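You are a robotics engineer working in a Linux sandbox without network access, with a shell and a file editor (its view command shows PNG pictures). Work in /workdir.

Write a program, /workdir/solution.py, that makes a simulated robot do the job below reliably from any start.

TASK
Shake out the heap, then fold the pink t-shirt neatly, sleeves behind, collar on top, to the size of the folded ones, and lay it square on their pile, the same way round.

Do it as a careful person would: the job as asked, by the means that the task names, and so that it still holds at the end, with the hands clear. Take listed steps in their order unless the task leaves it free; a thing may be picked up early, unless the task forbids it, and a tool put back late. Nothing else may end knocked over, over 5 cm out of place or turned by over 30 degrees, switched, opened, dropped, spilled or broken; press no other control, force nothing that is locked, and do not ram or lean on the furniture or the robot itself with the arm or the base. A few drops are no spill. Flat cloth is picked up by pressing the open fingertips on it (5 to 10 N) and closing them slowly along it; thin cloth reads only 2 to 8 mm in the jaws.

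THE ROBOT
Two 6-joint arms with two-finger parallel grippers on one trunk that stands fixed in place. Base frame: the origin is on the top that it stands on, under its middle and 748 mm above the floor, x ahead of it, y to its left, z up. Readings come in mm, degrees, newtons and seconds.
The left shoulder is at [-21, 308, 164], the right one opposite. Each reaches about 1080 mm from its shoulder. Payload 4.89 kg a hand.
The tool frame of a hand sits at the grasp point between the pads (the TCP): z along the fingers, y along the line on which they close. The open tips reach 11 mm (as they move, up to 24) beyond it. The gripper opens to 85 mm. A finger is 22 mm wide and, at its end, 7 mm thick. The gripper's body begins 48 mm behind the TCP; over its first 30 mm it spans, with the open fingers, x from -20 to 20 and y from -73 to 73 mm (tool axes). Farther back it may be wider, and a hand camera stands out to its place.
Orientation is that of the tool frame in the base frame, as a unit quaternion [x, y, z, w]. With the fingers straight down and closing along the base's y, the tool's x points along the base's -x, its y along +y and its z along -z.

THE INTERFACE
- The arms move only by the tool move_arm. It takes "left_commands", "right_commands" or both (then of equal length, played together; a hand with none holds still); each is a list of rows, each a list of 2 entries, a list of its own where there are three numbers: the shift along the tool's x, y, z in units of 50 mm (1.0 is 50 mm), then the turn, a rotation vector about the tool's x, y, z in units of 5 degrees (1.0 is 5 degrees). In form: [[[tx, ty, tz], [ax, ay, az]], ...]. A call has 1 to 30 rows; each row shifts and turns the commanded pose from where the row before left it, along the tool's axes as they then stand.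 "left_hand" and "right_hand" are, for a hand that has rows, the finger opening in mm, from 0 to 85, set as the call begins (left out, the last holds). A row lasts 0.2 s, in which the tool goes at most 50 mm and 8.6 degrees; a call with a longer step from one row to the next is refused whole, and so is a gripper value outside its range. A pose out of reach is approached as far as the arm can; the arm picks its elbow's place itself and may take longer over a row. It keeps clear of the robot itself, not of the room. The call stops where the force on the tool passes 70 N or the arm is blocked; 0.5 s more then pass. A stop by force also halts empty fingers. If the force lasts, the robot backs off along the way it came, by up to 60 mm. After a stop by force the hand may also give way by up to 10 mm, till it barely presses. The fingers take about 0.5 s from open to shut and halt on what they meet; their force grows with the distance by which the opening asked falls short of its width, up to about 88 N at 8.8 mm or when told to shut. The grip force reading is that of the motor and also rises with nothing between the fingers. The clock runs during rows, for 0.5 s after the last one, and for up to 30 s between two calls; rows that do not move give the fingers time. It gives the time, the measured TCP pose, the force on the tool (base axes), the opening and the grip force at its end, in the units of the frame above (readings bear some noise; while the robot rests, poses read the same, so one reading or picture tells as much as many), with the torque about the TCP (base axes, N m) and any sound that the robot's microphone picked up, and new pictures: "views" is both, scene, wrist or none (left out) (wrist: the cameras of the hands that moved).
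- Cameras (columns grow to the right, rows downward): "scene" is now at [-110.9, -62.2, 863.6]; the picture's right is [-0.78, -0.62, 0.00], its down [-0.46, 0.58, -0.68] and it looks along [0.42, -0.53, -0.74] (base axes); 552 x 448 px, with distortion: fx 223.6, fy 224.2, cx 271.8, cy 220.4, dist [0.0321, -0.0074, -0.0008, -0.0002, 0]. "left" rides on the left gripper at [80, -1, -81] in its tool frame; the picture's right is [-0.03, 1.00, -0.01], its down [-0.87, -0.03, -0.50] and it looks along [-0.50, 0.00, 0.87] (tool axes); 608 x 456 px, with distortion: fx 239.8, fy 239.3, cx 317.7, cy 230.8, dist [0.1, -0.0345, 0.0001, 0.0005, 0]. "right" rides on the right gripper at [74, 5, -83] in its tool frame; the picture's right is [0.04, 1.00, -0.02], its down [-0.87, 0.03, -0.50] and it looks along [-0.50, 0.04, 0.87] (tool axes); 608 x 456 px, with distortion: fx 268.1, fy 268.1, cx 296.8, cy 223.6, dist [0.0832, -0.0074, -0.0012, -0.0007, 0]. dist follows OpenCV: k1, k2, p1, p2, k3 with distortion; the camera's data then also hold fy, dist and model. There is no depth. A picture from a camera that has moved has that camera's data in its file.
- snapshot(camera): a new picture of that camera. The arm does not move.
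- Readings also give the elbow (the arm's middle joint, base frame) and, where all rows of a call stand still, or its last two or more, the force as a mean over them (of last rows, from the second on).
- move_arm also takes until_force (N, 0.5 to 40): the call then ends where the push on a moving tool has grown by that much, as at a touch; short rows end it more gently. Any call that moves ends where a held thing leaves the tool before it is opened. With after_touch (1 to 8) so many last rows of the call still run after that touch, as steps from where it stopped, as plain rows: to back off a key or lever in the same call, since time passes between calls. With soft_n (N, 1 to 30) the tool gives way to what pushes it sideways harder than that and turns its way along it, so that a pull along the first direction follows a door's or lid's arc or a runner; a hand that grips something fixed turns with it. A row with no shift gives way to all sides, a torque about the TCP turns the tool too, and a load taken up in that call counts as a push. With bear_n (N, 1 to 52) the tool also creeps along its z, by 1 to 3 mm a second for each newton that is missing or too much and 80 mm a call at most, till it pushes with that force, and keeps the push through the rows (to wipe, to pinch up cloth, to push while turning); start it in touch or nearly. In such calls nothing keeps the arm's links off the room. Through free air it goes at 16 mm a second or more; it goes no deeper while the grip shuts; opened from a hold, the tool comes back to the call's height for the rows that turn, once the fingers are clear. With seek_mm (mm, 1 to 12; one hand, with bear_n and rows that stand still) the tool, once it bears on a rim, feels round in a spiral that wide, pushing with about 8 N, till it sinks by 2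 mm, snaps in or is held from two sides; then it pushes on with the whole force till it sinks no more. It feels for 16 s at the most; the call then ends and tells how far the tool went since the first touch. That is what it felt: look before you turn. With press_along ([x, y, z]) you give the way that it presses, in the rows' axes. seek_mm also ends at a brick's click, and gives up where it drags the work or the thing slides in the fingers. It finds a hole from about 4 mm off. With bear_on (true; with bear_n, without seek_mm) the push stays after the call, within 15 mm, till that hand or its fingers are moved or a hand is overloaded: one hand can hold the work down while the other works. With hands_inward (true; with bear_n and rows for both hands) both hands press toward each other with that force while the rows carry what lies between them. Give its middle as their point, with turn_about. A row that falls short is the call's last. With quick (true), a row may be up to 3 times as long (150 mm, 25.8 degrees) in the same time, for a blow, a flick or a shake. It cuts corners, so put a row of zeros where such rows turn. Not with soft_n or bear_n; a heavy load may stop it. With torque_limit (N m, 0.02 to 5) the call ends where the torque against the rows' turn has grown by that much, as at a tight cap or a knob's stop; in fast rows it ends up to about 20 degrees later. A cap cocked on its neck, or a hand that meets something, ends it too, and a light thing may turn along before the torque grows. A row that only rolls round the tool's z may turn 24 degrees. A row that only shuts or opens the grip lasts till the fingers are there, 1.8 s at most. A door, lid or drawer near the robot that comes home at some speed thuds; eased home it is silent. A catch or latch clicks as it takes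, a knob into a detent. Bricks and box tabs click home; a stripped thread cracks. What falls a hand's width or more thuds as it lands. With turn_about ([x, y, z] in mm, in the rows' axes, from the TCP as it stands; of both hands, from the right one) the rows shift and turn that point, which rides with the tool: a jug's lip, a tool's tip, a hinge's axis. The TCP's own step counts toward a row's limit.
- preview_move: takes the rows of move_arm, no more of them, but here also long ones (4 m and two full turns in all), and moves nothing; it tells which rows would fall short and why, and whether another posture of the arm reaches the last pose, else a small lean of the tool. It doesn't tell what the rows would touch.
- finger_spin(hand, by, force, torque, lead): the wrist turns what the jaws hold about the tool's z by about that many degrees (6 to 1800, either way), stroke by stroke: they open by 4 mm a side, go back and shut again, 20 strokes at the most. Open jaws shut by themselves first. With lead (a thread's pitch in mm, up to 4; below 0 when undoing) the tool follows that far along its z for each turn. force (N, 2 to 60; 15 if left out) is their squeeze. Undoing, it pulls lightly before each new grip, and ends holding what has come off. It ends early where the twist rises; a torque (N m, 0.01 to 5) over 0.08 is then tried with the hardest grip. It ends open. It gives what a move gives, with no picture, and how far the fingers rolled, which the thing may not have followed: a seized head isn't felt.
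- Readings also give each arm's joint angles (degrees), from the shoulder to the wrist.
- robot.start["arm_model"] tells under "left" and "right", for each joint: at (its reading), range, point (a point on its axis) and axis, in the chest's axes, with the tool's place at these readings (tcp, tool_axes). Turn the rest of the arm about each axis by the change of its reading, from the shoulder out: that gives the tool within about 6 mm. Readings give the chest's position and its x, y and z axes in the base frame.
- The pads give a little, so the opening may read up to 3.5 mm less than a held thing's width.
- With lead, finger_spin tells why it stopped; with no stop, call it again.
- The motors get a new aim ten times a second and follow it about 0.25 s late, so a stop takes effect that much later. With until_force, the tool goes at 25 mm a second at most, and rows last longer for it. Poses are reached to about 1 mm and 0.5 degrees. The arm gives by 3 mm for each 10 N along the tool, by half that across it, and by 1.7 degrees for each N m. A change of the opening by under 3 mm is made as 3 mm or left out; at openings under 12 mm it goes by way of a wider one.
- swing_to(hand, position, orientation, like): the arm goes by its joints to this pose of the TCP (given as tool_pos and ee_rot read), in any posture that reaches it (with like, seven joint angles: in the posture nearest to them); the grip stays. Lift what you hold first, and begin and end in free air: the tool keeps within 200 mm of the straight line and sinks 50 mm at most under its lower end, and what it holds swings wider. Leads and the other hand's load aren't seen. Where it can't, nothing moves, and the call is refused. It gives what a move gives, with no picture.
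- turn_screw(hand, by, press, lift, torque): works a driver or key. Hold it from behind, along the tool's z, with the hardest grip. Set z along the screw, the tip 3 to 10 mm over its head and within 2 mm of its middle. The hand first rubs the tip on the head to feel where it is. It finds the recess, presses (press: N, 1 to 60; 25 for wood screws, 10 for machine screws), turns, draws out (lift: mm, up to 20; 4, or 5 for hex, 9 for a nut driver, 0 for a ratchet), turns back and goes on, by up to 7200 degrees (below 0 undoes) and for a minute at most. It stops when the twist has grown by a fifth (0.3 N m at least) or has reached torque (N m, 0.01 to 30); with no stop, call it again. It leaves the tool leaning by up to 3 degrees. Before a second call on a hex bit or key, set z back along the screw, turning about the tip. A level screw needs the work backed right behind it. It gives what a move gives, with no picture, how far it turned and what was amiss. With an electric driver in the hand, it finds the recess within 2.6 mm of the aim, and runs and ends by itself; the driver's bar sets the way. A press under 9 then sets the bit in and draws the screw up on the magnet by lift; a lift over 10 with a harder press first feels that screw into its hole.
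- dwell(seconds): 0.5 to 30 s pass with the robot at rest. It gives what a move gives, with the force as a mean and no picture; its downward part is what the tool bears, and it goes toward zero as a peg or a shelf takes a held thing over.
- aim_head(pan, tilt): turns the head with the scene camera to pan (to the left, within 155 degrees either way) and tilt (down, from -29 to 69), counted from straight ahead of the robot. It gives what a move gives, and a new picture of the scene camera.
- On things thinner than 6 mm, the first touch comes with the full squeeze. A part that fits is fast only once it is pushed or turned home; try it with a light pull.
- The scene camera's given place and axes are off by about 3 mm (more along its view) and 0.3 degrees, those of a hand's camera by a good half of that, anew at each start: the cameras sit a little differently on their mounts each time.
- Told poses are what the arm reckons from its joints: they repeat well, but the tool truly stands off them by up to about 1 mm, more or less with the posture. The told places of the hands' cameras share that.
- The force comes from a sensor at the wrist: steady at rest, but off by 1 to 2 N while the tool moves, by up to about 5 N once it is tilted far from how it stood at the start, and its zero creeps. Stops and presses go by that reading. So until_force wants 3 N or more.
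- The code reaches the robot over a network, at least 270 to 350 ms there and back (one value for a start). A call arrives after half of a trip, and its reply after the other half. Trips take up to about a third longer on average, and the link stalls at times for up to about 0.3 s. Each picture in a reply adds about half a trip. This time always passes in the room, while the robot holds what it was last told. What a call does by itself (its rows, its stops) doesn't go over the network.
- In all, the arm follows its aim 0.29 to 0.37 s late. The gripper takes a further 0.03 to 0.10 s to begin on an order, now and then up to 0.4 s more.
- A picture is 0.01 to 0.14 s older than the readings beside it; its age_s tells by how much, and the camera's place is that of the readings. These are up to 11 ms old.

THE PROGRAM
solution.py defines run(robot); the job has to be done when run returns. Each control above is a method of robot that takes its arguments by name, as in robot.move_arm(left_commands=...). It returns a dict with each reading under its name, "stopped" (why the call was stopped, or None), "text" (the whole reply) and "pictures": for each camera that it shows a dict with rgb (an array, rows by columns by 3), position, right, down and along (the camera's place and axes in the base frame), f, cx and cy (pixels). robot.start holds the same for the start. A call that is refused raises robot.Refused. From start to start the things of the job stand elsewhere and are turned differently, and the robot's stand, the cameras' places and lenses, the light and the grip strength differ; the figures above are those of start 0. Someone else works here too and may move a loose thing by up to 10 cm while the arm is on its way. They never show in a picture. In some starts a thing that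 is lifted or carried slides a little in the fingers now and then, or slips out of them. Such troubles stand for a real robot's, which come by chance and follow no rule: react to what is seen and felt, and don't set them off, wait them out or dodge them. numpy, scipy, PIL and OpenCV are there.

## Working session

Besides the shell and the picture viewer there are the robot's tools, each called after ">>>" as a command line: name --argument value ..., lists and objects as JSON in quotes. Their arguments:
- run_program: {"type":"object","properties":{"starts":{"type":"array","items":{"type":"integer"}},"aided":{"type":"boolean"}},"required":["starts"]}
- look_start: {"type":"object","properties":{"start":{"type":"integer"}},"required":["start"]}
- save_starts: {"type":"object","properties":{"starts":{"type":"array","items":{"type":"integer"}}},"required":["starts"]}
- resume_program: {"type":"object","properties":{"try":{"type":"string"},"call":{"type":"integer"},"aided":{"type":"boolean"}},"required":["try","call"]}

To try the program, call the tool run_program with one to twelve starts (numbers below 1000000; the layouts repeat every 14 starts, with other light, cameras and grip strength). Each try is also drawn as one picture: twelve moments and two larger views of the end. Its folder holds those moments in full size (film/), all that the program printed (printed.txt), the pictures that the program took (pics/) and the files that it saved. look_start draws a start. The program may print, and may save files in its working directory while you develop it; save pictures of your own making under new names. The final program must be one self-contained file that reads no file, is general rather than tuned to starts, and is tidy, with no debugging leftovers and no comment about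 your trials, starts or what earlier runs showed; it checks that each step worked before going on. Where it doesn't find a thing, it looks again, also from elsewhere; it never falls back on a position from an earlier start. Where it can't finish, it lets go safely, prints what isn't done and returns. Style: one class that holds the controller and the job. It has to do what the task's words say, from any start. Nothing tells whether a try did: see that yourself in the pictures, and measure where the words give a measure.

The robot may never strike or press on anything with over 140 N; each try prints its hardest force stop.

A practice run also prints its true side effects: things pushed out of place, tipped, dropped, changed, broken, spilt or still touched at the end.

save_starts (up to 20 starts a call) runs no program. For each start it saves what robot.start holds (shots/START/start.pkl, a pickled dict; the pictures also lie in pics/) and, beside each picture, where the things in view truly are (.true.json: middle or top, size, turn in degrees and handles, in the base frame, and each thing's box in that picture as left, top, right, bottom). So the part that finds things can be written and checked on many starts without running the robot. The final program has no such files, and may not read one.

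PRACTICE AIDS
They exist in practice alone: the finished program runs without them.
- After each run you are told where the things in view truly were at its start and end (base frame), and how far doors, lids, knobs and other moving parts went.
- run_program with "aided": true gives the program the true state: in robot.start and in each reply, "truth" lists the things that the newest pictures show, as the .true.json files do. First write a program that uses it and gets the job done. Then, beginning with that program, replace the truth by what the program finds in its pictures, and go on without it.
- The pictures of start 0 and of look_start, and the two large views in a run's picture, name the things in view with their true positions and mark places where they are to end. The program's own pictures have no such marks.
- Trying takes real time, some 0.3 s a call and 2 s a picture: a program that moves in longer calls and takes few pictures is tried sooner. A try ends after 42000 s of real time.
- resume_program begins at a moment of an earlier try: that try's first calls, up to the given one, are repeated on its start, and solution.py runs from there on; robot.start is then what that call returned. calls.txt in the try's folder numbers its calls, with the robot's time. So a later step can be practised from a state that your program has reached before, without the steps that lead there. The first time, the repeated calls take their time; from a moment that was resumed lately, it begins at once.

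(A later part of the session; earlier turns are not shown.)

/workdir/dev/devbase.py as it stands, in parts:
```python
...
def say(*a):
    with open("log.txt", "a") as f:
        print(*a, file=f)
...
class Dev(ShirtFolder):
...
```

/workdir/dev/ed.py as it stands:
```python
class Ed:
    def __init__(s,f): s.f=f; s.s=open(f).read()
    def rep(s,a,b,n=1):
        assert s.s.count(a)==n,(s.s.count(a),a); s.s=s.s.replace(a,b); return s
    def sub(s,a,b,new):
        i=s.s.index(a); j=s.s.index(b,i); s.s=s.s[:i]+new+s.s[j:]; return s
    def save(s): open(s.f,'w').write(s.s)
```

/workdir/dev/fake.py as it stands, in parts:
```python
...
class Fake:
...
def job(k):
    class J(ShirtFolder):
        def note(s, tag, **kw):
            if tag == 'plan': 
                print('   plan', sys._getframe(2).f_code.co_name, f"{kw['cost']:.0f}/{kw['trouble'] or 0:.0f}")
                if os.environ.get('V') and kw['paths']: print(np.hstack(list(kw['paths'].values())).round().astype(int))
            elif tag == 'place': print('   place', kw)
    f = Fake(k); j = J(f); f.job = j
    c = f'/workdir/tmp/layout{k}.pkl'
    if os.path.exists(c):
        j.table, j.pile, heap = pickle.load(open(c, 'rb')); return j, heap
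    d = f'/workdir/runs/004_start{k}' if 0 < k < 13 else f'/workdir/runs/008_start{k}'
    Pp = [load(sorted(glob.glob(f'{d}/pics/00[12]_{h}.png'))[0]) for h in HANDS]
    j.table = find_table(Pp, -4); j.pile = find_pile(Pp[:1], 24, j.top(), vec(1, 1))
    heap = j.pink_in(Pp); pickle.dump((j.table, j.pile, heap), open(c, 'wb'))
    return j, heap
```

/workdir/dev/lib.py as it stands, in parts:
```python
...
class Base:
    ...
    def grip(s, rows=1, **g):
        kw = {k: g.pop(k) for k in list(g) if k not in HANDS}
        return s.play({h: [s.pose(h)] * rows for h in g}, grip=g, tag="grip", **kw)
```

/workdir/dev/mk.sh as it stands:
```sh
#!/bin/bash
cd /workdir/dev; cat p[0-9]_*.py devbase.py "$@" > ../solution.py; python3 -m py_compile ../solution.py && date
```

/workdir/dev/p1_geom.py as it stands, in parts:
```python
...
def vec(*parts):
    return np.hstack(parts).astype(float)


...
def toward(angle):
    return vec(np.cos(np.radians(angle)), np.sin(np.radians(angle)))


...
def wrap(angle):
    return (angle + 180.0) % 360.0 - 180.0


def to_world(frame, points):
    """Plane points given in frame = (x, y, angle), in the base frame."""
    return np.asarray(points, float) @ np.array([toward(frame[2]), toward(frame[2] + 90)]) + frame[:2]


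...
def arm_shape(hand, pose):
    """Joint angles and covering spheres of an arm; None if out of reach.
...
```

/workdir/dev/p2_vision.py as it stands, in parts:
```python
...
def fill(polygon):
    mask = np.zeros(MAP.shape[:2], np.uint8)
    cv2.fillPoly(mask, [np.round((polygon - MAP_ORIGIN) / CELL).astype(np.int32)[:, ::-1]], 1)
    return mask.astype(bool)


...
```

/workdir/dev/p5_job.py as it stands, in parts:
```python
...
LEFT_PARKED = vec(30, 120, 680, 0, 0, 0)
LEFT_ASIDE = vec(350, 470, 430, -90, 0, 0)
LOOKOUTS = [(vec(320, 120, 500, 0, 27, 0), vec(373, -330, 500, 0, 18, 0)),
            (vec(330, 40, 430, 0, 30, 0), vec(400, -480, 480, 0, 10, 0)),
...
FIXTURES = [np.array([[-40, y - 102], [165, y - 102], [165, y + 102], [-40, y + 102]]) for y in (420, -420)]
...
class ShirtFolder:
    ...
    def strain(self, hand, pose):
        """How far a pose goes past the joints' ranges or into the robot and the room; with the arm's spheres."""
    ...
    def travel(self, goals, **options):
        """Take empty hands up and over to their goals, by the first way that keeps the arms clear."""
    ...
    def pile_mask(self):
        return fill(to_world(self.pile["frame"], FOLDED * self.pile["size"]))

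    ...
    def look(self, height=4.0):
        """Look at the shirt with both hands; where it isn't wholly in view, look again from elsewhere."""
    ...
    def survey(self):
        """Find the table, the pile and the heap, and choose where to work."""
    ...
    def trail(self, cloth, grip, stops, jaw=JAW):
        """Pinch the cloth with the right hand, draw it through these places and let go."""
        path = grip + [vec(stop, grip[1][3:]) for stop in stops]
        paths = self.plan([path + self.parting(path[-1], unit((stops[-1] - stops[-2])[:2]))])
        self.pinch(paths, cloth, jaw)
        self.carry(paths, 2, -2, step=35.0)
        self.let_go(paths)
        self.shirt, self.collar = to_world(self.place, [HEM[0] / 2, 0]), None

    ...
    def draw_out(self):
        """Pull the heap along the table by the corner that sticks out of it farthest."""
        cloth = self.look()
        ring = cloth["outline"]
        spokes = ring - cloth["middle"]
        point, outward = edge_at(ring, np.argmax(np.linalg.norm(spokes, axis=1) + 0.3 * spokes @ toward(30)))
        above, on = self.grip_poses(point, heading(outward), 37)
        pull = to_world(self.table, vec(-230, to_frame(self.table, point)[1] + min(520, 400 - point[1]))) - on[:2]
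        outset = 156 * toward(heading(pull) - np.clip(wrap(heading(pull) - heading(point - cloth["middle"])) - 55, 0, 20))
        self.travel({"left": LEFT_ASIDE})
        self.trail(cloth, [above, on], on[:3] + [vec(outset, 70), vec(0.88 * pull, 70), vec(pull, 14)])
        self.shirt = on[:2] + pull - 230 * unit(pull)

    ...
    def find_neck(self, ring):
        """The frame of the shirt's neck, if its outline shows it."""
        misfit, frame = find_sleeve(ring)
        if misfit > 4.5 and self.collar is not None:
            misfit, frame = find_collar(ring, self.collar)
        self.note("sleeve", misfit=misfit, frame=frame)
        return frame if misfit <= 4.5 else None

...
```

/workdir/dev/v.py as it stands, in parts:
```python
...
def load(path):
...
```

```bash
cd /workdir/dev && python3 - <<'E'
from ed import Ed
Ed('fake.py').rep('''    f = Fake(k); j = J(f); f.job = j
''','''    f = Fake(k % 14); j = J(f); f.job = j
    if k >= 100:
        g = np.random.default_rng(k); t0, pile, heap = pickle.load(open(f'/workdir/tmp/layout{k % 14}.pkl', 'rb'))
        fx = np.any([fill(p) for p in FIXTURES], axis=0)
        while True:
            a = g.uniform(-9, 9); j.table = vec(-to_world(vec(0, 0, a), [g.uniform(-750, -590), g.uniform(460, 640)]), a)
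            ang = g.uniform(-100, 100) if k < 200 else g.uniform(100, 260); m = to_world(j.table, [g.uniform(-625, -535), g.uniform(620, 790)])
            j.pile = dict(pile, frame=vec(m + 105 * toward(ang), wrap(ang)))
            if not (fx & j.pile_mask()).any(): break
        d = to_world(j.table, [g.uniform(-410, -285), g.uniform(110, 175)]) - heap['middle']
        return j, dict(heap, middle=heap['middle'] + d, outline=heap['outline'] + d, mask=fill(heap['outline'] + d))
''').save()
E
cat > dryr.sh <<'E'
#!/bin/bash
cd /workdir/dev; export OMP_NUM_THREADS=1; (python3 dry.py $1 > /workdir/tmp/o1 2>&1 &  python3 dry.py $2 > /workdir/tmp/o2 2>&1; wait)
cat /workdir/tmp/o1 /workdir/tmp/o2 | awk '/^start/{print} /plan/{split($3,a,"/"); if (a[1]>600||a[2]>120||a[1]=="inf") print} /WARN/{if ($4>12||$5<12) print $1,$3,$4,$5} /MISHAP|Error|GiveUp/{print}' | sed 's/\.[0-9]*//g' | tr -s ' ' | tr '\n' ';' | sed 's/start/\nstart/g' | cut -c1-300
E
chmod +x dryr.sh; time ./dryr.sh "$(seq 100 114)" "$(seq 115 125) 200 201 202 203"
```

```text
Still running in the background as job /tmp/bash_jobs.1000/78bf4163df6d (pid 10468).
```

```bash
cat /tmp/bash_jobs.1000/78bf4163df6d/stdout
```

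```text
start 100 [202 15 -54] [ 310 -270 -111];
start 101 [168 219 18] [ 340 -240 -102];
start 102 [226 214 20] [ 330 -230 -108];
start 103 [206 234 72 ] [ 340 -280 -111];
start 104 [117 161 -3] [ 320 -240 -96];
start 105 [ 99 180 1] [ 300 -240 -96];WARN <module> 115 257;
start 106 [282 177 -7] [ 350 -250 -111];
start 107 [120 73 -72] [ 340 -240 -102]; plan stack 1291/213;WARN stack 0 6;WARN let_go 14 34;WARN pat 14 16;
start 108 [127 216 23] [ 300 -240 -99]; plan trail 1117/483;WARN pinch 0 -11;WARN trail 0 -20;WARN trail 0 -18; plan shake_out 482/147;WARN shake_out 13 31;
start 109 [130 238 99] [ 310 -260 -111];
start 110 [144 188 0] [ 350 -240 -96];
start 111 [114 283 87] [ 320 -230 -108];
start 112 [282 147 -1] [ 360 -260 -111];
start 113 [213 239 26] [ 340 -220 -108];
start 114 [153 223 99] [ 360 -280 -108];
start 115 [169 129 -13] [ 340 -240 -102];
start 116 [213 232 73] [ 360 -280 -111];
start 117 [225 70 -27] [ 350 -270 -108];
start 118 [189 221 21] [ 330 -240 -105];
start 119 [169 168 -12] [ 340 -250 -96];
start 120 [209 45 -85] [ 370 -270 -111]; plan stack 570/164;WARN let_go 17 29;
start 121 [275 77 -35] [ 350 -280 -114];
start 122 [268 211 15] [ 360 -220 -111];
start 123 [295 235 45] [ 330 -260 -120];
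start 124 [223 172 1] [ 330 -250 -108];
start 125 [ 9 86 -82] [ 320 -240 -96]; plan trail 706/340;WARN trail 0 4;WARN trail 0 -8; plan stack 1068/302;WARN stack 30 31;WARN pinch 30 31;WARN stack 30 31;WARN stack 30 31;WARN stack 17 31;
start 200 [ -2 228 159] [ 340 -250 -105]; plan stack 1455/474;WARN stack 41 25; MISHAP an arm could not reach ['<module>', 'stack', 'carry', 'move'];
start 201 [ -26 147 -165] [ 330 -240 -102]; plan stack inf/0; MISHAP the arms can't follow the path ['<module>', 'stack', 'plan']; MISHAP the arms can't follow the path ['<module>', 'stack', 'plan'];
start 202 [ -8 152 -173] [ 300 -210 -111]; plan shake_out 270/139;WARN shake_out 15 48; plan fold 149/122;WARN fold 13 152; plan stack 1636/489;WARN pinch 39 21; MISHAP an arm could not reach ['<module>', 'stack', 'pinch', 'travel', 'move'];
start 203 [ 57 41 -114] [ 320 -260 -105]; plan shake_out 255/125; plan stack 1608/508;WARN pinch 24 3;WARN stack 54 32; MISHAP an arm could not reach ['<module>', 'stack', 'pinch', 'move'];
```

```bash
cd /workdir/dev && V=1 python3 dry.py 108 125 2>&1 | grep -A9 "plan trail [0-9]\{3,\}" | cut -c1-80; python3 - <<'E'
from fake import *
j,h=job(108); print(j.table); 
for p in (LEFT_ASIDE, vec(330,500,520,-90,0,0), vec(400,470,560,-90,0,0), vec(400,470,600,0,0,0), LEFT_PARKED):
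    s=arm_shape('left',p); print(p,s[0],j.strain('left',p)[0],np.vstack(s[1:])[:,1].min(),np.vstack(s[1:])[:,1].max(),s[1][-1])
E
```

```text
   plan trail 1117/483
[[ 217  200  116   36    8    6]
 [ 217  200    0   36   25   21]
 [ 210  210  250   36    9    3]
 [ 347   56  536   36    4   -6]
 [ 366  175  496   36    4   -6]
 [ 345   46  326   36    4   -6]
 [ 308 -191   56   36    4   -6]
 [ 287 -319   10   36    8   -2]
 [ 284 -344   25   36    8   -2]
--
   plan trail 706/340
[[ 217  193  116   22   31   12]
 [ 217  193    0   22   19   10]
 [ 213  204  250   22    7   -4]
 [ 351   58  536   22    3   -7]
 [ 364  178  496   22    3   -7]
 [ 350   48  326   22   -1    2]
 [ 325 -190   56   22   -1    2]
 [ 312 -320   10   22   -1    2]
 [ 309 -344   25   22   -1    2]
[ 603.  -543.9   -0.4]
[350. 470. 430. -90.   0.   0.] [ -36.9  -27.8   94.5   66.7   90.  -126.9] 0.0 181.1609098950689 555.0 [ -8.5 181.2 540.   88. ]
[330. 500. 520. -90.   0.   0.] [ -44.9  -23.4   77.3   53.9   90.  -134.9] 0.0 194.45452690411443 585.0 [ 46.2 194.5 554.   88. ]
[400. 470. 560. -90.   0.   0.] [ -31.3  -12.1   63.3   51.2   90.  -121.3] 0.0 245.50131199311087 555.0 [ 61.8 245.5 579.5  88. ]
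[400. 470. 600.   0.   0.   0.] [-31.3  -7.8  52.3  44.4  90.  -31.3] 0.0 261.7470526300581 545.3179687860652 [ 88.5 261.7 585.   88. ]
[ 30. 120. 680.   0.   0.   0.] [69.3  0.8 23.9 24.7 90.  69.3] 0.0 78.0 420.0 [-78.2 361.3 589.   88. ]
```

```bash
cd /workdir/dev && python3 - <<'E'
from ed import Ed
e=Ed('p5_job.py')
e.rep('''        self.travel({"left": LEFT_ASIDE})
''','',2).rep('LEFT_ASIDE = vec(350, 470, 430, -90, 0, 0)\n','')
e.rep('''        path = grip + [vec(stop, grip[1][3:]) for stop in stops]
''','''        self.travel({"left": LEFT_PARKED})
        path = grip + [vec(stop, grip[1][3:]) for stop in stops]
''').save()
E
time ./dryr.sh "108 0 2 4 6 8 10 12" "125 1 3 5 7 9 11 13"; grep -h "trail" ../tmp/o1 ../tmp/o2 | tr -s ' ' | sed 's/ plan trail//' | cut -c1-40 | tr '\n' ';'
```

```text
start 108 [127 216 23] [ 300 -240 -99]; plan shake_out 482/147;WARN shake_out 13 31;
start 0 [213 168 -9] [ 330 -220 -108];
start 2 [216 270 39] [ 320 -220 -111];
start 4 [208 210 -3] [ 330 -230 -105];
start 6 [301 34 -1] [ 380 -320 -108];
start 8 [178 199 84] [ 390 -290 -105];
start 10 [210 183 8] [ 340 -240 -105];
start 12 [152 164 -9] [ 320 -240 -102];
start 125 [ 9 86 -82] [ 320 -240 -96]; plan stack 1068/302;WARN stack 30 31;WARN pinch 30 31;WARN stack 30 31;WARN stack 30 31;WARN stack 17 31;
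start 1 [205 224 1] [ 340 -220 -105];
start 3 [277 109 -28] [ 350 -260 -114];
start 5 [204 256 41] [ 340 -200 -108];
start 7 [211 222 5] [ 340 -230 -105];
start 9 [223 216 2] [ 330 -220 -108];
start 11 [121 196 4] [ 300 -240 -96];
start 13 [281 267 33] [ 310 -220 -120];
 0/0; 21/0; 21/0; 0/0; 28/0; 10/0; 0/0; 39/0; 22/0; 0/0; 10/0; 10/0; 0/0; 10/0; 10/0; 0/0; 10/0; 10/0; 0/0; 10/0; 10/0; 0/0; 21/0; 19/0; 0/0; 10/0; 10/0; 0/0; 30/0; 10/0; 0/0; 28/0; 15/0; 0/0; 30/0; 30/0; 0/0; 28/0; 10/0; 0/0; 30/0; 10/0; 0/0; 21/0; 19/0; 0/0; 42/0; 39/0;
real	5m50.588s
user	10m34.417s
sys	0m51.683s
```

```bash
cd /workdir/dev && cat > x13.py <<'E'
def run(robot):
    j = Dev(robot)
    try:
        j.survey(); j.draw_out(); j.find_neck(j.look()["outline"])
    except Exception:
        say(traceback.format_exc())
E
./mk.sh x13.py; cat tb.py
```

```text
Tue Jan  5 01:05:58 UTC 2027
"""tb.py globs: table edge scores"""
from v import *
src=open('p2_vision.py').read().replace("        return angles[i], offsets[j]","        s=scores.max(0); M.append(s[abs(offsets-offsets[j])>30].max()/s[j])\n        return angles[i], offsets[j]")
exec(src)
from v import _wood
find_table=_wood(find_table)
seen=set(); out={}
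for a in sys.argv[1:]:
  for r in sorted(glob.glob(f'/workdir/runs/{a}')):
    k=int(r.split('start')[-1])
    if k in seen: continue
    seen.add(k); M=[]
    t=find_table([load(sorted(glob.glob(f'{r}/pics/00[123]_{h}.png'))[0]) for h in HANDS],-4)
    out.setdefault(k%14,[]).append(f"{k}: {t[:2]@toward(t[2]):.0f} {t[:2]@toward(t[2]-90):.0f} {t[2]:.0f} ({M[0]:.2f} {M[1]:.2f})")
for k in sorted(out): print(' | '.join(out[k]))
```

>>> run_program --starts '[100,101,102,103,104,105,106,107,108,109,110,111]' --aided true

```text
start 100: the program ran to its end; ended at 66 s after 20 calls; force stops 0; side effects: none; picture: runs/020_start100/film.png
truly, at the start (base frame, mm): pink t-shirt middle [406.0, -269.0, 28.0], its own corners (two of the hem, then the upper outer ends) [[429.0, -345.0, -2.0], [404.0, -276.0, -2.0], [491.0, -198.0, -3.0], [344.0, -340.0, -3.0]], the middle of its top edge [409.0, -182.0, 1.0], 21% lying open
truly, at the end (base frame, mm): pink t-shirt middle [439.0, 104.0, 9.0], its own corners (two of the hem, then the upper outer ends) [[496.0, -54.0, -2.0], [465.0, 57.0, -2.0], [448.0, 332.0, 15.0], [362.0, -102.0, -2.0]], the middle of its top edge [332.0, 151.0, -2.0], 43% lying open

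start 101: the program ran to its end; ended at 62 s after 20 calls; force stops 0; side effects: none; picture: runs/020_start101/film.png
truly, at the start (base frame, mm): pink t-shirt middle [396.0, -392.0, 25.0], its own corners (two of the hem, then the upper outer ends) [[393.0, -472.0, -5.0], [391.0, -399.0, -5.0], [498.0, -352.0, -6.0], [314.0, -440.0, -6.0]], the middle of its top edge [426.0, -311.0, -2.0], 20% lying open; folded yellow t-shirt middle [183.0, 161.0, 23.0]; folded purple t-shirt middle [186.0, 153.0, 3.0]
truly, at the end (base frame, mm): pink t-shirt middle [498.0, -46.0, 6.0], its own corners (two of the hem, then the upper outer ends) [[528.0, -209.0, -5.0], [517.0, -105.0, -5.0], [548.0, 181.0, -1.0], [387.0, -235.0, -5.0]], the middle of its top edge [404.0, 20.0, -5.0], 43% lying open

start 102: the program ran to its end; ended at 65 s after 18 calls; force stops 0; side effects: none; picture: runs/020_start102/film.png
truly, at the start (base frame, mm): pink t-shirt middle [305.0, -340.0, 32.0], its own corners (two of the hem, then the upper outer ends) [[322.0, -417.0, 1.0], [302.0, -347.0, 1.0], [394.0, -274.0, 1.0], [238.0, -407.0, 1.0]], the middle of its top edge [313.0, -253.0, 5.0], 21% lying open
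truly, at the end (base frame, mm): pink t-shirt middle [405.0, 44.0, 16.0], its own corners (two of the hem, then the upper outer ends) [[444.0, -114.0, 6.0], [423.0, -18.0, 1.0], [455.0, 258.0, 18.0], [302.0, -148.0, 8.0]], the middle of its top edge [306.0, 106.0, 2.0], 43% lying open

start 103: the program ran to its end; ended at 57 s after 17 calls; force stops 0; side effects: none; picture: runs/020_start103/film.png
truly, at the start (base frame, mm): pink t-shirt middle [375.0, -337.0, 30.0], its own corners (two of the hem, then the upper outer ends) [[378.0, -416.0, -1.0], [372.0, -344.0, -1.0], [475.0, -290.0, -1.0], [297.0, -390.0, -1.0]], the middle of its top edge [400.0, -254.0, 3.0], 21% lying open
truly, at the end (base frame, mm): pink t-shirt middle [451.0, 32.0, 13.0], its own corners (two of the hem, then the upper outer ends) [[501.0, -127.0, 6.0], [461.0, -43.0, -1.0], [459.0, 263.0, 7.0], [361.0, -166.0, 7.0]], the middle of its top edge [340.0, 86.0, 0.0], 45% lying open

start 104: the program ran to its end; ended at 64 s after 18 calls; force stops 0; side effects: none; picture: runs/020_start104/film.png
truly, at the start (base frame, mm): pink t-shirt middle [345.0, -441.0, 24.0], its own corners (two of the hem, then the upper outer ends) [[362.0, -518.0, -6.0], [343.0, -448.0, -6.0], [436.0, -377.0, -7.0], [278.0, -506.0, -7.0]], the middle of its top edge [355.0, -355.0, -3.0], 21% lying open; folded yellow t-shirt middle [197.0, 39.0, 22.0]; folded purple t-shirt middle [203.0, 33.0, 2.0]
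truly, at the end (base frame, mm): pink t-shirt middle [461.0, -71.0, 9.0], its own corners (two of the hem, then the upper outer ends) [[498.0, -220.0, 3.0], [465.0, -145.0, -6.0], [511.0, 150.0, 8.0], [350.0, -254.0, 4.0]], the middle of its top edge [368.0, -2.0, -6.0], 43% lying open

start 105: the program ran to its end; ended at 60 s after 18 calls; force stops 0; side effects: none; picture: runs/020_start105/film.png
truly, at the start (base frame, mm): pink t-shirt middle [423.0, -299.0, 26.0], its own corners (two of the hem, then the upper outer ends) [[422.0, -379.0, -5.0], [419.0, -306.0, -5.0], [524.0, -256.0, -5.0], [343.0, -349.0, -5.0]], the middle of its top edge [450.0, -217.0, -1.0], 21% lying open
truly, at the end (base frame, mm): pink t-shirt middle [467.0, 55.0, 11.0], its own corners (two of the hem, then the upper outer ends) [[531.0, -88.0, 4.0], [487.0, -20.0, -5.0], [466.0, 272.0, 4.0], [395.0, -145.0, 5.0]], the middle of its top edge [359.0, 104.0, -4.0], 43% lying open

start 106: the program ran to its end; ended at 63 s after 18 calls; force stops 0; side effects: none; picture: runs/020_start106/film.png
truly, at the start (base frame, mm): pink t-shirt middle [303.0, -522.0, 27.0], its own corners (two of the hem, then the upper outer ends) [[319.0, -599.0, -4.0], [301.0, -529.0, -4.0], [394.0, -459.0, -4.0], [235.0, -587.0, -4.0]], the middle of its top edge [314.0, -436.0, 0.0], 20% lying open
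truly, at the end (base frame, mm): pink t-shirt middle [449.0, -147.0, 9.0], its own corners (two of the hem, then the upper outer ends) [[464.0, -314.0, -1.0], [452.0, -207.0, -4.0], [521.0, 68.0, 2.0], [318.0, -325.0, -3.0]], the middle of its top edge [360.0, -71.0, -4.0], 44% lying open

start 107: the program ran to its end; ended at 61 s after 18 calls; force stops 0; side effects: none; picture: runs/020_start107/film.png
truly, at the start (base frame, mm): pink t-shirt middle [326.0, -348.0, 22.0], its own corners (two of the hem, then the upper outer ends) [[357.0, -421.0, -8.0], [325.0, -355.0, -8.0], [402.0, -268.0, -9.0], [272.0, -426.0, -9.0]], the middle of its top edge [318.0, -261.0, -5.0], 21% lying open
truly, at the end (base frame, mm): pink t-shirt middle [427.0, 45.0, 7.0], its own corners (two of the hem, then the upper outer ends) [[467.0, -108.0, 1.0], [433.0, -32.0, -8.0], [477.0, 268.0, -5.0], [323.0, -143.0, 2.0]], the middle of its top edge [326.0, 110.0, -8.0], 43% lying open

start 108: the program ran to its end; ended at 66 s after 17 calls; force stops 0; side effects: none; picture: runs/020_start108/film.png
truly, at the start (base frame, mm): pink t-shirt middle [310.0, -321.0, 30.0], its own corners (two of the hem, then the upper outer ends) [[309.0, -400.0, 0.0], [306.0, -328.0, 0.0], [413.0, -279.0, 0.0], [230.0, -370.0, 0.0]], the middle of its top edge [339.0, -239.0, 4.0], 20% lying open
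truly, at the end (base frame, mm): pink t-shirt middle [409.0, 30.0, 13.0], its own corners (two of the hem, then the upper outer ends) [[437.0, -136.0, 2.0], [414.0, -43.0, 1.0], [442.0, 263.0, 0.0], [301.0, -164.0, 2.0]], the middle of its top edge [297.0, 92.0, 0.0], 46% lying open
truly, parts that move: dressing up chest lid turns from 0 (shut) to 88 (open) degrees: 15.6 at the start, 15.6 to 15.6 on the way, 15.6 at the end

start 109: the program ran to its end; ended at 61 s after 17 calls; force stops 0; side effects: none; picture: runs/020_start109/film.png
truly, at the start (base frame, mm): pink t-shirt middle [305.0, -324.0, 28.0], its own corners (two of the hem, then the upper outer ends) [[330.0, -399.0, -2.0], [303.0, -331.0, -2.0], [387.0, -250.0, -2.0], [245.0, -397.0, -2.0]], the middle of its top edge [305.0, -237.0, 2.0], 21% lying open
truly, at the end (base frame, mm): pink t-shirt middle [330.0, 64.0, 15.0], its own corners (two of the hem, then the upper outer ends) [[399.0, -71.0, 9.0], [365.0, 1.0, -2.0], [328.0, 290.0, 2.0], [267.0, -137.0, 9.0]], the middle of its top edge [215.0, 104.0, 6.0], 43% lying open

start 110: the program ran to its end; ended at 66 s after 21 calls; force stops 0; side effects: none; picture: runs/020_start110/film.png
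truly, at the start (base frame, mm): pink t-shirt middle [273.0, -410.0, 22.0], its own corners (two of the hem, then the upper outer ends) [[268.0, -489.0, -8.0], [269.0, -417.0, -8.0], [377.0, -373.0, -8.0], [190.0, -455.0, -8.0]], the middle of its top edge [306.0, -330.0, -4.0], 21% lying open
truly, at the end (base frame, mm): pink t-shirt middle [395.0, -61.0, 6.0], its own corners (two of the hem, then the upper outer ends) [[422.0, -223.0, 0.0], [404.0, -127.0, -8.0], [449.0, 164.0, 1.0], [276.0, -242.0, 1.0]], the middle of its top edge [297.0, 9.0, -8.0], 44% lying open

start 111: the program ran to its end; ended at 62 s after 17 calls; force stops 0; side effects: none; picture: runs/020_start111/film.png
truly, at the start (base frame, mm): pink t-shirt middle [283.0, -414.0, 28.0], its own corners (two of the hem, then the upper outer ends) [[312.0, -488.0, -2.0], [282.0, -421.0, -2.0], [361.0, -336.0, -2.0], [227.0, -490.0, -2.0]], the middle of its top edge [278.0, -327.0, 2.0], 21% lying open
truly, at the end (base frame, mm): pink t-shirt middle [439.0, -27.0, 13.0], its own corners (two of the hem, then the upper outer ends) [[465.0, -179.0, 8.0], [450.0, -91.0, -2.0], [516.0, 188.0, -1.0], [317.0, -203.0, 8.0]], the middle of its top edge [347.0, 48.0, -2.0], 43% lying open
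```

```bash
cd /workdir/dev; ls; wc -l p*.py; cat mk.sh; cat devbase.py; cat x11.py; cat x12.py; cat x13.py
```

```text
cal.py
cal2.py
cb.py
cb2.py
co.py
co2.py
devbase.py
dr.py
dry.py
dry2.py
dry3.py
dryall.sh
dryr.sh
dsum.sh
e1.py
e2.py
e3.py
ed.py
fake.py
fin.py
fo.py
fv.py
gl.py
hf.py
hf2.py
hm.py
hm2.py
hr.py
hv.py
jf.py
lib.py
lk.py
mk.sh
mont.py
nk.py
off.py
old
old_p5.txt
p0_head.py
p1_geom.py
p2_vision.py
p3_shapes.py
p5_job.py
pc.py
pf.py
ph.py
pz.py
rg.py
rs.py
sh.sh
sl.py
sm.py
st.py
state.py
sv.py
t1.py
t2.py
t3.py
t4.py
t5.py
tb.py
tr.py
v.py
wp.py
x1.py
x10.py
x11.py
x12.py
x13.py
x2.py
x3.py
x4.py
x5.py
x6.py
x7.py
x8.py
x9.py
   16 p0_head.py
  165 p1_geom.py
  136 p2_vision.py
  268 p3_shapes.py
  660 p5_job.py
   21 pc.py
   12 pf.py
   13 ph.py
   24 pz.py
 1315 total
#!/bin/bash
cd /workdir/dev; cat p[0-9]_*.py devbase.py "$@" > ../solution.py; python3 -m py_compile ../solution.py && date


import time, pickle, traceback
np.set_printoptions(precision=1, suppress=True, linewidth=200)
def say(*a):
    with open("log.txt", "a") as f:
        print(*a, file=f)
def short(v):
    if isinstance(v, dict): return {k: short(x) for k, x in v.items() if k not in ("mask", "outline", "paths", "seen", "pictures")}
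    if isinstance(v, (list, tuple)): return [short(x) for x in v]
    if isinstance(v, np.ndarray): return (v.round(2).tolist() if np.abs(np.nan_to_num(v)).max(initial=0) < 3 else np.nan_to_num(v).round(0).astype(int).tolist()) if v.size < 25 else f"<{len(v)}>"
    if isinstance(v, (float, np.floating)): return round(float(v), 2)
    if isinstance(v, np.generic): return v.item()
    return v
class Dev(ShirtFolder):
    n = 0
    t0 = time.time()
    def send(self, **order):
        hs = [h for h in HANDS if h + "_commands" in order]
        if any(self.holds(h) for h in hs) and not any(k in order for k in ("bear_n", "quick", "left_hand", "right_hand")): order["views"] = "wrist"
        before = self.reading
        try:
            ShirtFolder.send(self, **order)
        finally:
            self.n += self.reading is not before
            r = self.reading
            say(f"[{self.n} t={r['time_s']:.1f} real={time.time()-self.t0:.0f}] rows={len(order[hs[0]+'_commands'])}", {k: v for k, v in order.items() if "commands" not in k}, "STOP " + r["stopped"] if r["stopped"] else "")
            for h in hs:
                say("    ", h, self.pose(h).round(0).astype(int).tolist(), "F", r[h + "_contact_force"], "gap", r[h + "_finger_gap"], r[h + "_finger_force"], "j", np.round(r[h + "_joint angles"]).astype(int).tolist())
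            for line in r["text"].split("\n"):
                if line and not line.startswith(("time_s", "left_", "right_", "left joints allow", "right joints allow", "chest", "head pan")): say("     TEXT", line[:300])
            for t in r.get("truth", []) or []:
                f = lambda v: np.round(v).astype(int).tolist()
                if "pink" in t["name"]:
                    say("      T c", f(t["centre"]), "own", f(t.get("own_corners", [])), "neck", f(t.get("neck", [])), "open", t.get("lies_open"), "top", t["top_z"])
    def note(self, tag, **kw):
        say(f"NOTE {self.n} {tag}", short(kw))
        pics = self.pictures() if self.reading.get("pictures") else []
        state = {k: v for k, v in self.__dict__.items() if k not in ("robot", "reading")}
        if tag in ("look", "hover", "final", "pile"):
            pickle.dump({"kw": kw, "pics": pics, "state": state, "truth": self.reading.get("truth")}, open(f"n{self.n:03d}_{tag}.pkl", "wb"))
    def view_pile(self):
        pics = ShirtFolder.view_pile(self)
        state = {k: v for k, v in self.__dict__.items() if k not in ("robot", "reading")}
        pickle.dump({"kw": {}, "pics": pics, "state": state, "truth": self.reading.get("truth")}, open(f"n{self.n:03d}_view.pkl", "wb"))
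        return pics
    def head(self):
        try:
            self.robot.aim_head(pan=20, tilt=62); self.n += 1
        except self.robot.Refused: pass
    def layout(self):
        tab = [(209,167,-10),(202,227,2),(213,265,40),(278,110,-29),(207,206,-4),(200,259,42),(301,35,-1),(205,223,5),(179,198,84),(219,214,2),(211,183,8),(122,197,5),(149,161,-10),(279,261,34)]
        return int(np.argmin(np.abs((np.array(tab) - self.pile["frame"]) * [1, 1, 2]).sum(1)))
    def still_there(self, cloth):
        ok = ShirtFolder.still_there(self, cloth)
        if not ok: self.note("MOVED")
        return ok
class Test(Dev):
    def send(self, **order):
        if time.time() - self.t0 > 9000: raise RuntimeError("out of time")
        Dev.send(self, **order)
def run(robot):
    j = Test(robot)
    j.head()
    try:
        j.work()
    except Exception:
        say(traceback.format_exc())
import sys
class Test(Dev):
    fault = None
    count = 0
    def survey(self):
        Dev.survey(self)
        self.k = k = self.layout()
        self.fault = {2: ("shake_out", -7, 2, ["left"]), 4: ("stack", -10, 1, ["right"]), 10: ("shake_out", -6, 1, HANDS), 3: ("fold", 2, 2, ["left"])}.get(k)
        P.update(hlean=36 if k % 2 else 30)
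        say("LAYOUT", k, P)
    def carry(self, paths, first, last, **options):
        if self.fault and self.fault[:2] == (sys._getframe(1).f_code.co_name, first):
            self.count += 1
            if self.count == self.fault[2]:
                hands, self.fault = self.fault[3], None
                self.note("FORCED")
                self.move({h: [self.pose(h)] * 5 + [self.pose(h) + vec(0, 0, 25, 0, 0, 0)] for h in hands}, opening=40)
                self.move({h: [self.pose(h)] for h in hands}, opening=0)
        Dev.carry(self, paths, first, last, **options)
    def send(self, **order):
        if time.time() - self.t0 > 9000: raise RuntimeError("out of time")
        Dev.send(self, **order)
    def inspect(self):
        Dev.inspect(self)
        pile = self.pile["frame"]; yaw = pile[2] if abs(pile[2]) < 60 else pile[2] - 90
        path = []
        for x, y in ((-175, -22), (-175, 22), (-125, 22), (-125, -22), (-70, -22), (-70, 22), (-25, 0)):
            on = self.ease("right", vec(to_world(pile, [x, y]), self.pile["z"] + 9 + (14 if self.k % 3 else 7), yaw, 0, 0))
            path += [on + vec(0, 0, 45, 0, 0, 0), on, on, on + vec(0, 0, 45, 0, 0, 0)]
        self.travel({"right": path[0] + vec(0, 0, 60, 0, 0, 0)})
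        self.move({"right": path[:3]}, step=22.0)
        self.move({"right": path[3:]}, step=22.0)
        self.view_pile()
def run(robot):
    j = Test(robot)
    j.head()
    try:
        j.work()
    except Exception:
        say(traceback.format_exc())
def run(robot):
    j = Dev(robot)
    try:
        j.survey(); j.draw_out(); j.find_neck(j.look()["outline"])
    except Exception:
        say(traceback.format_exc())
```

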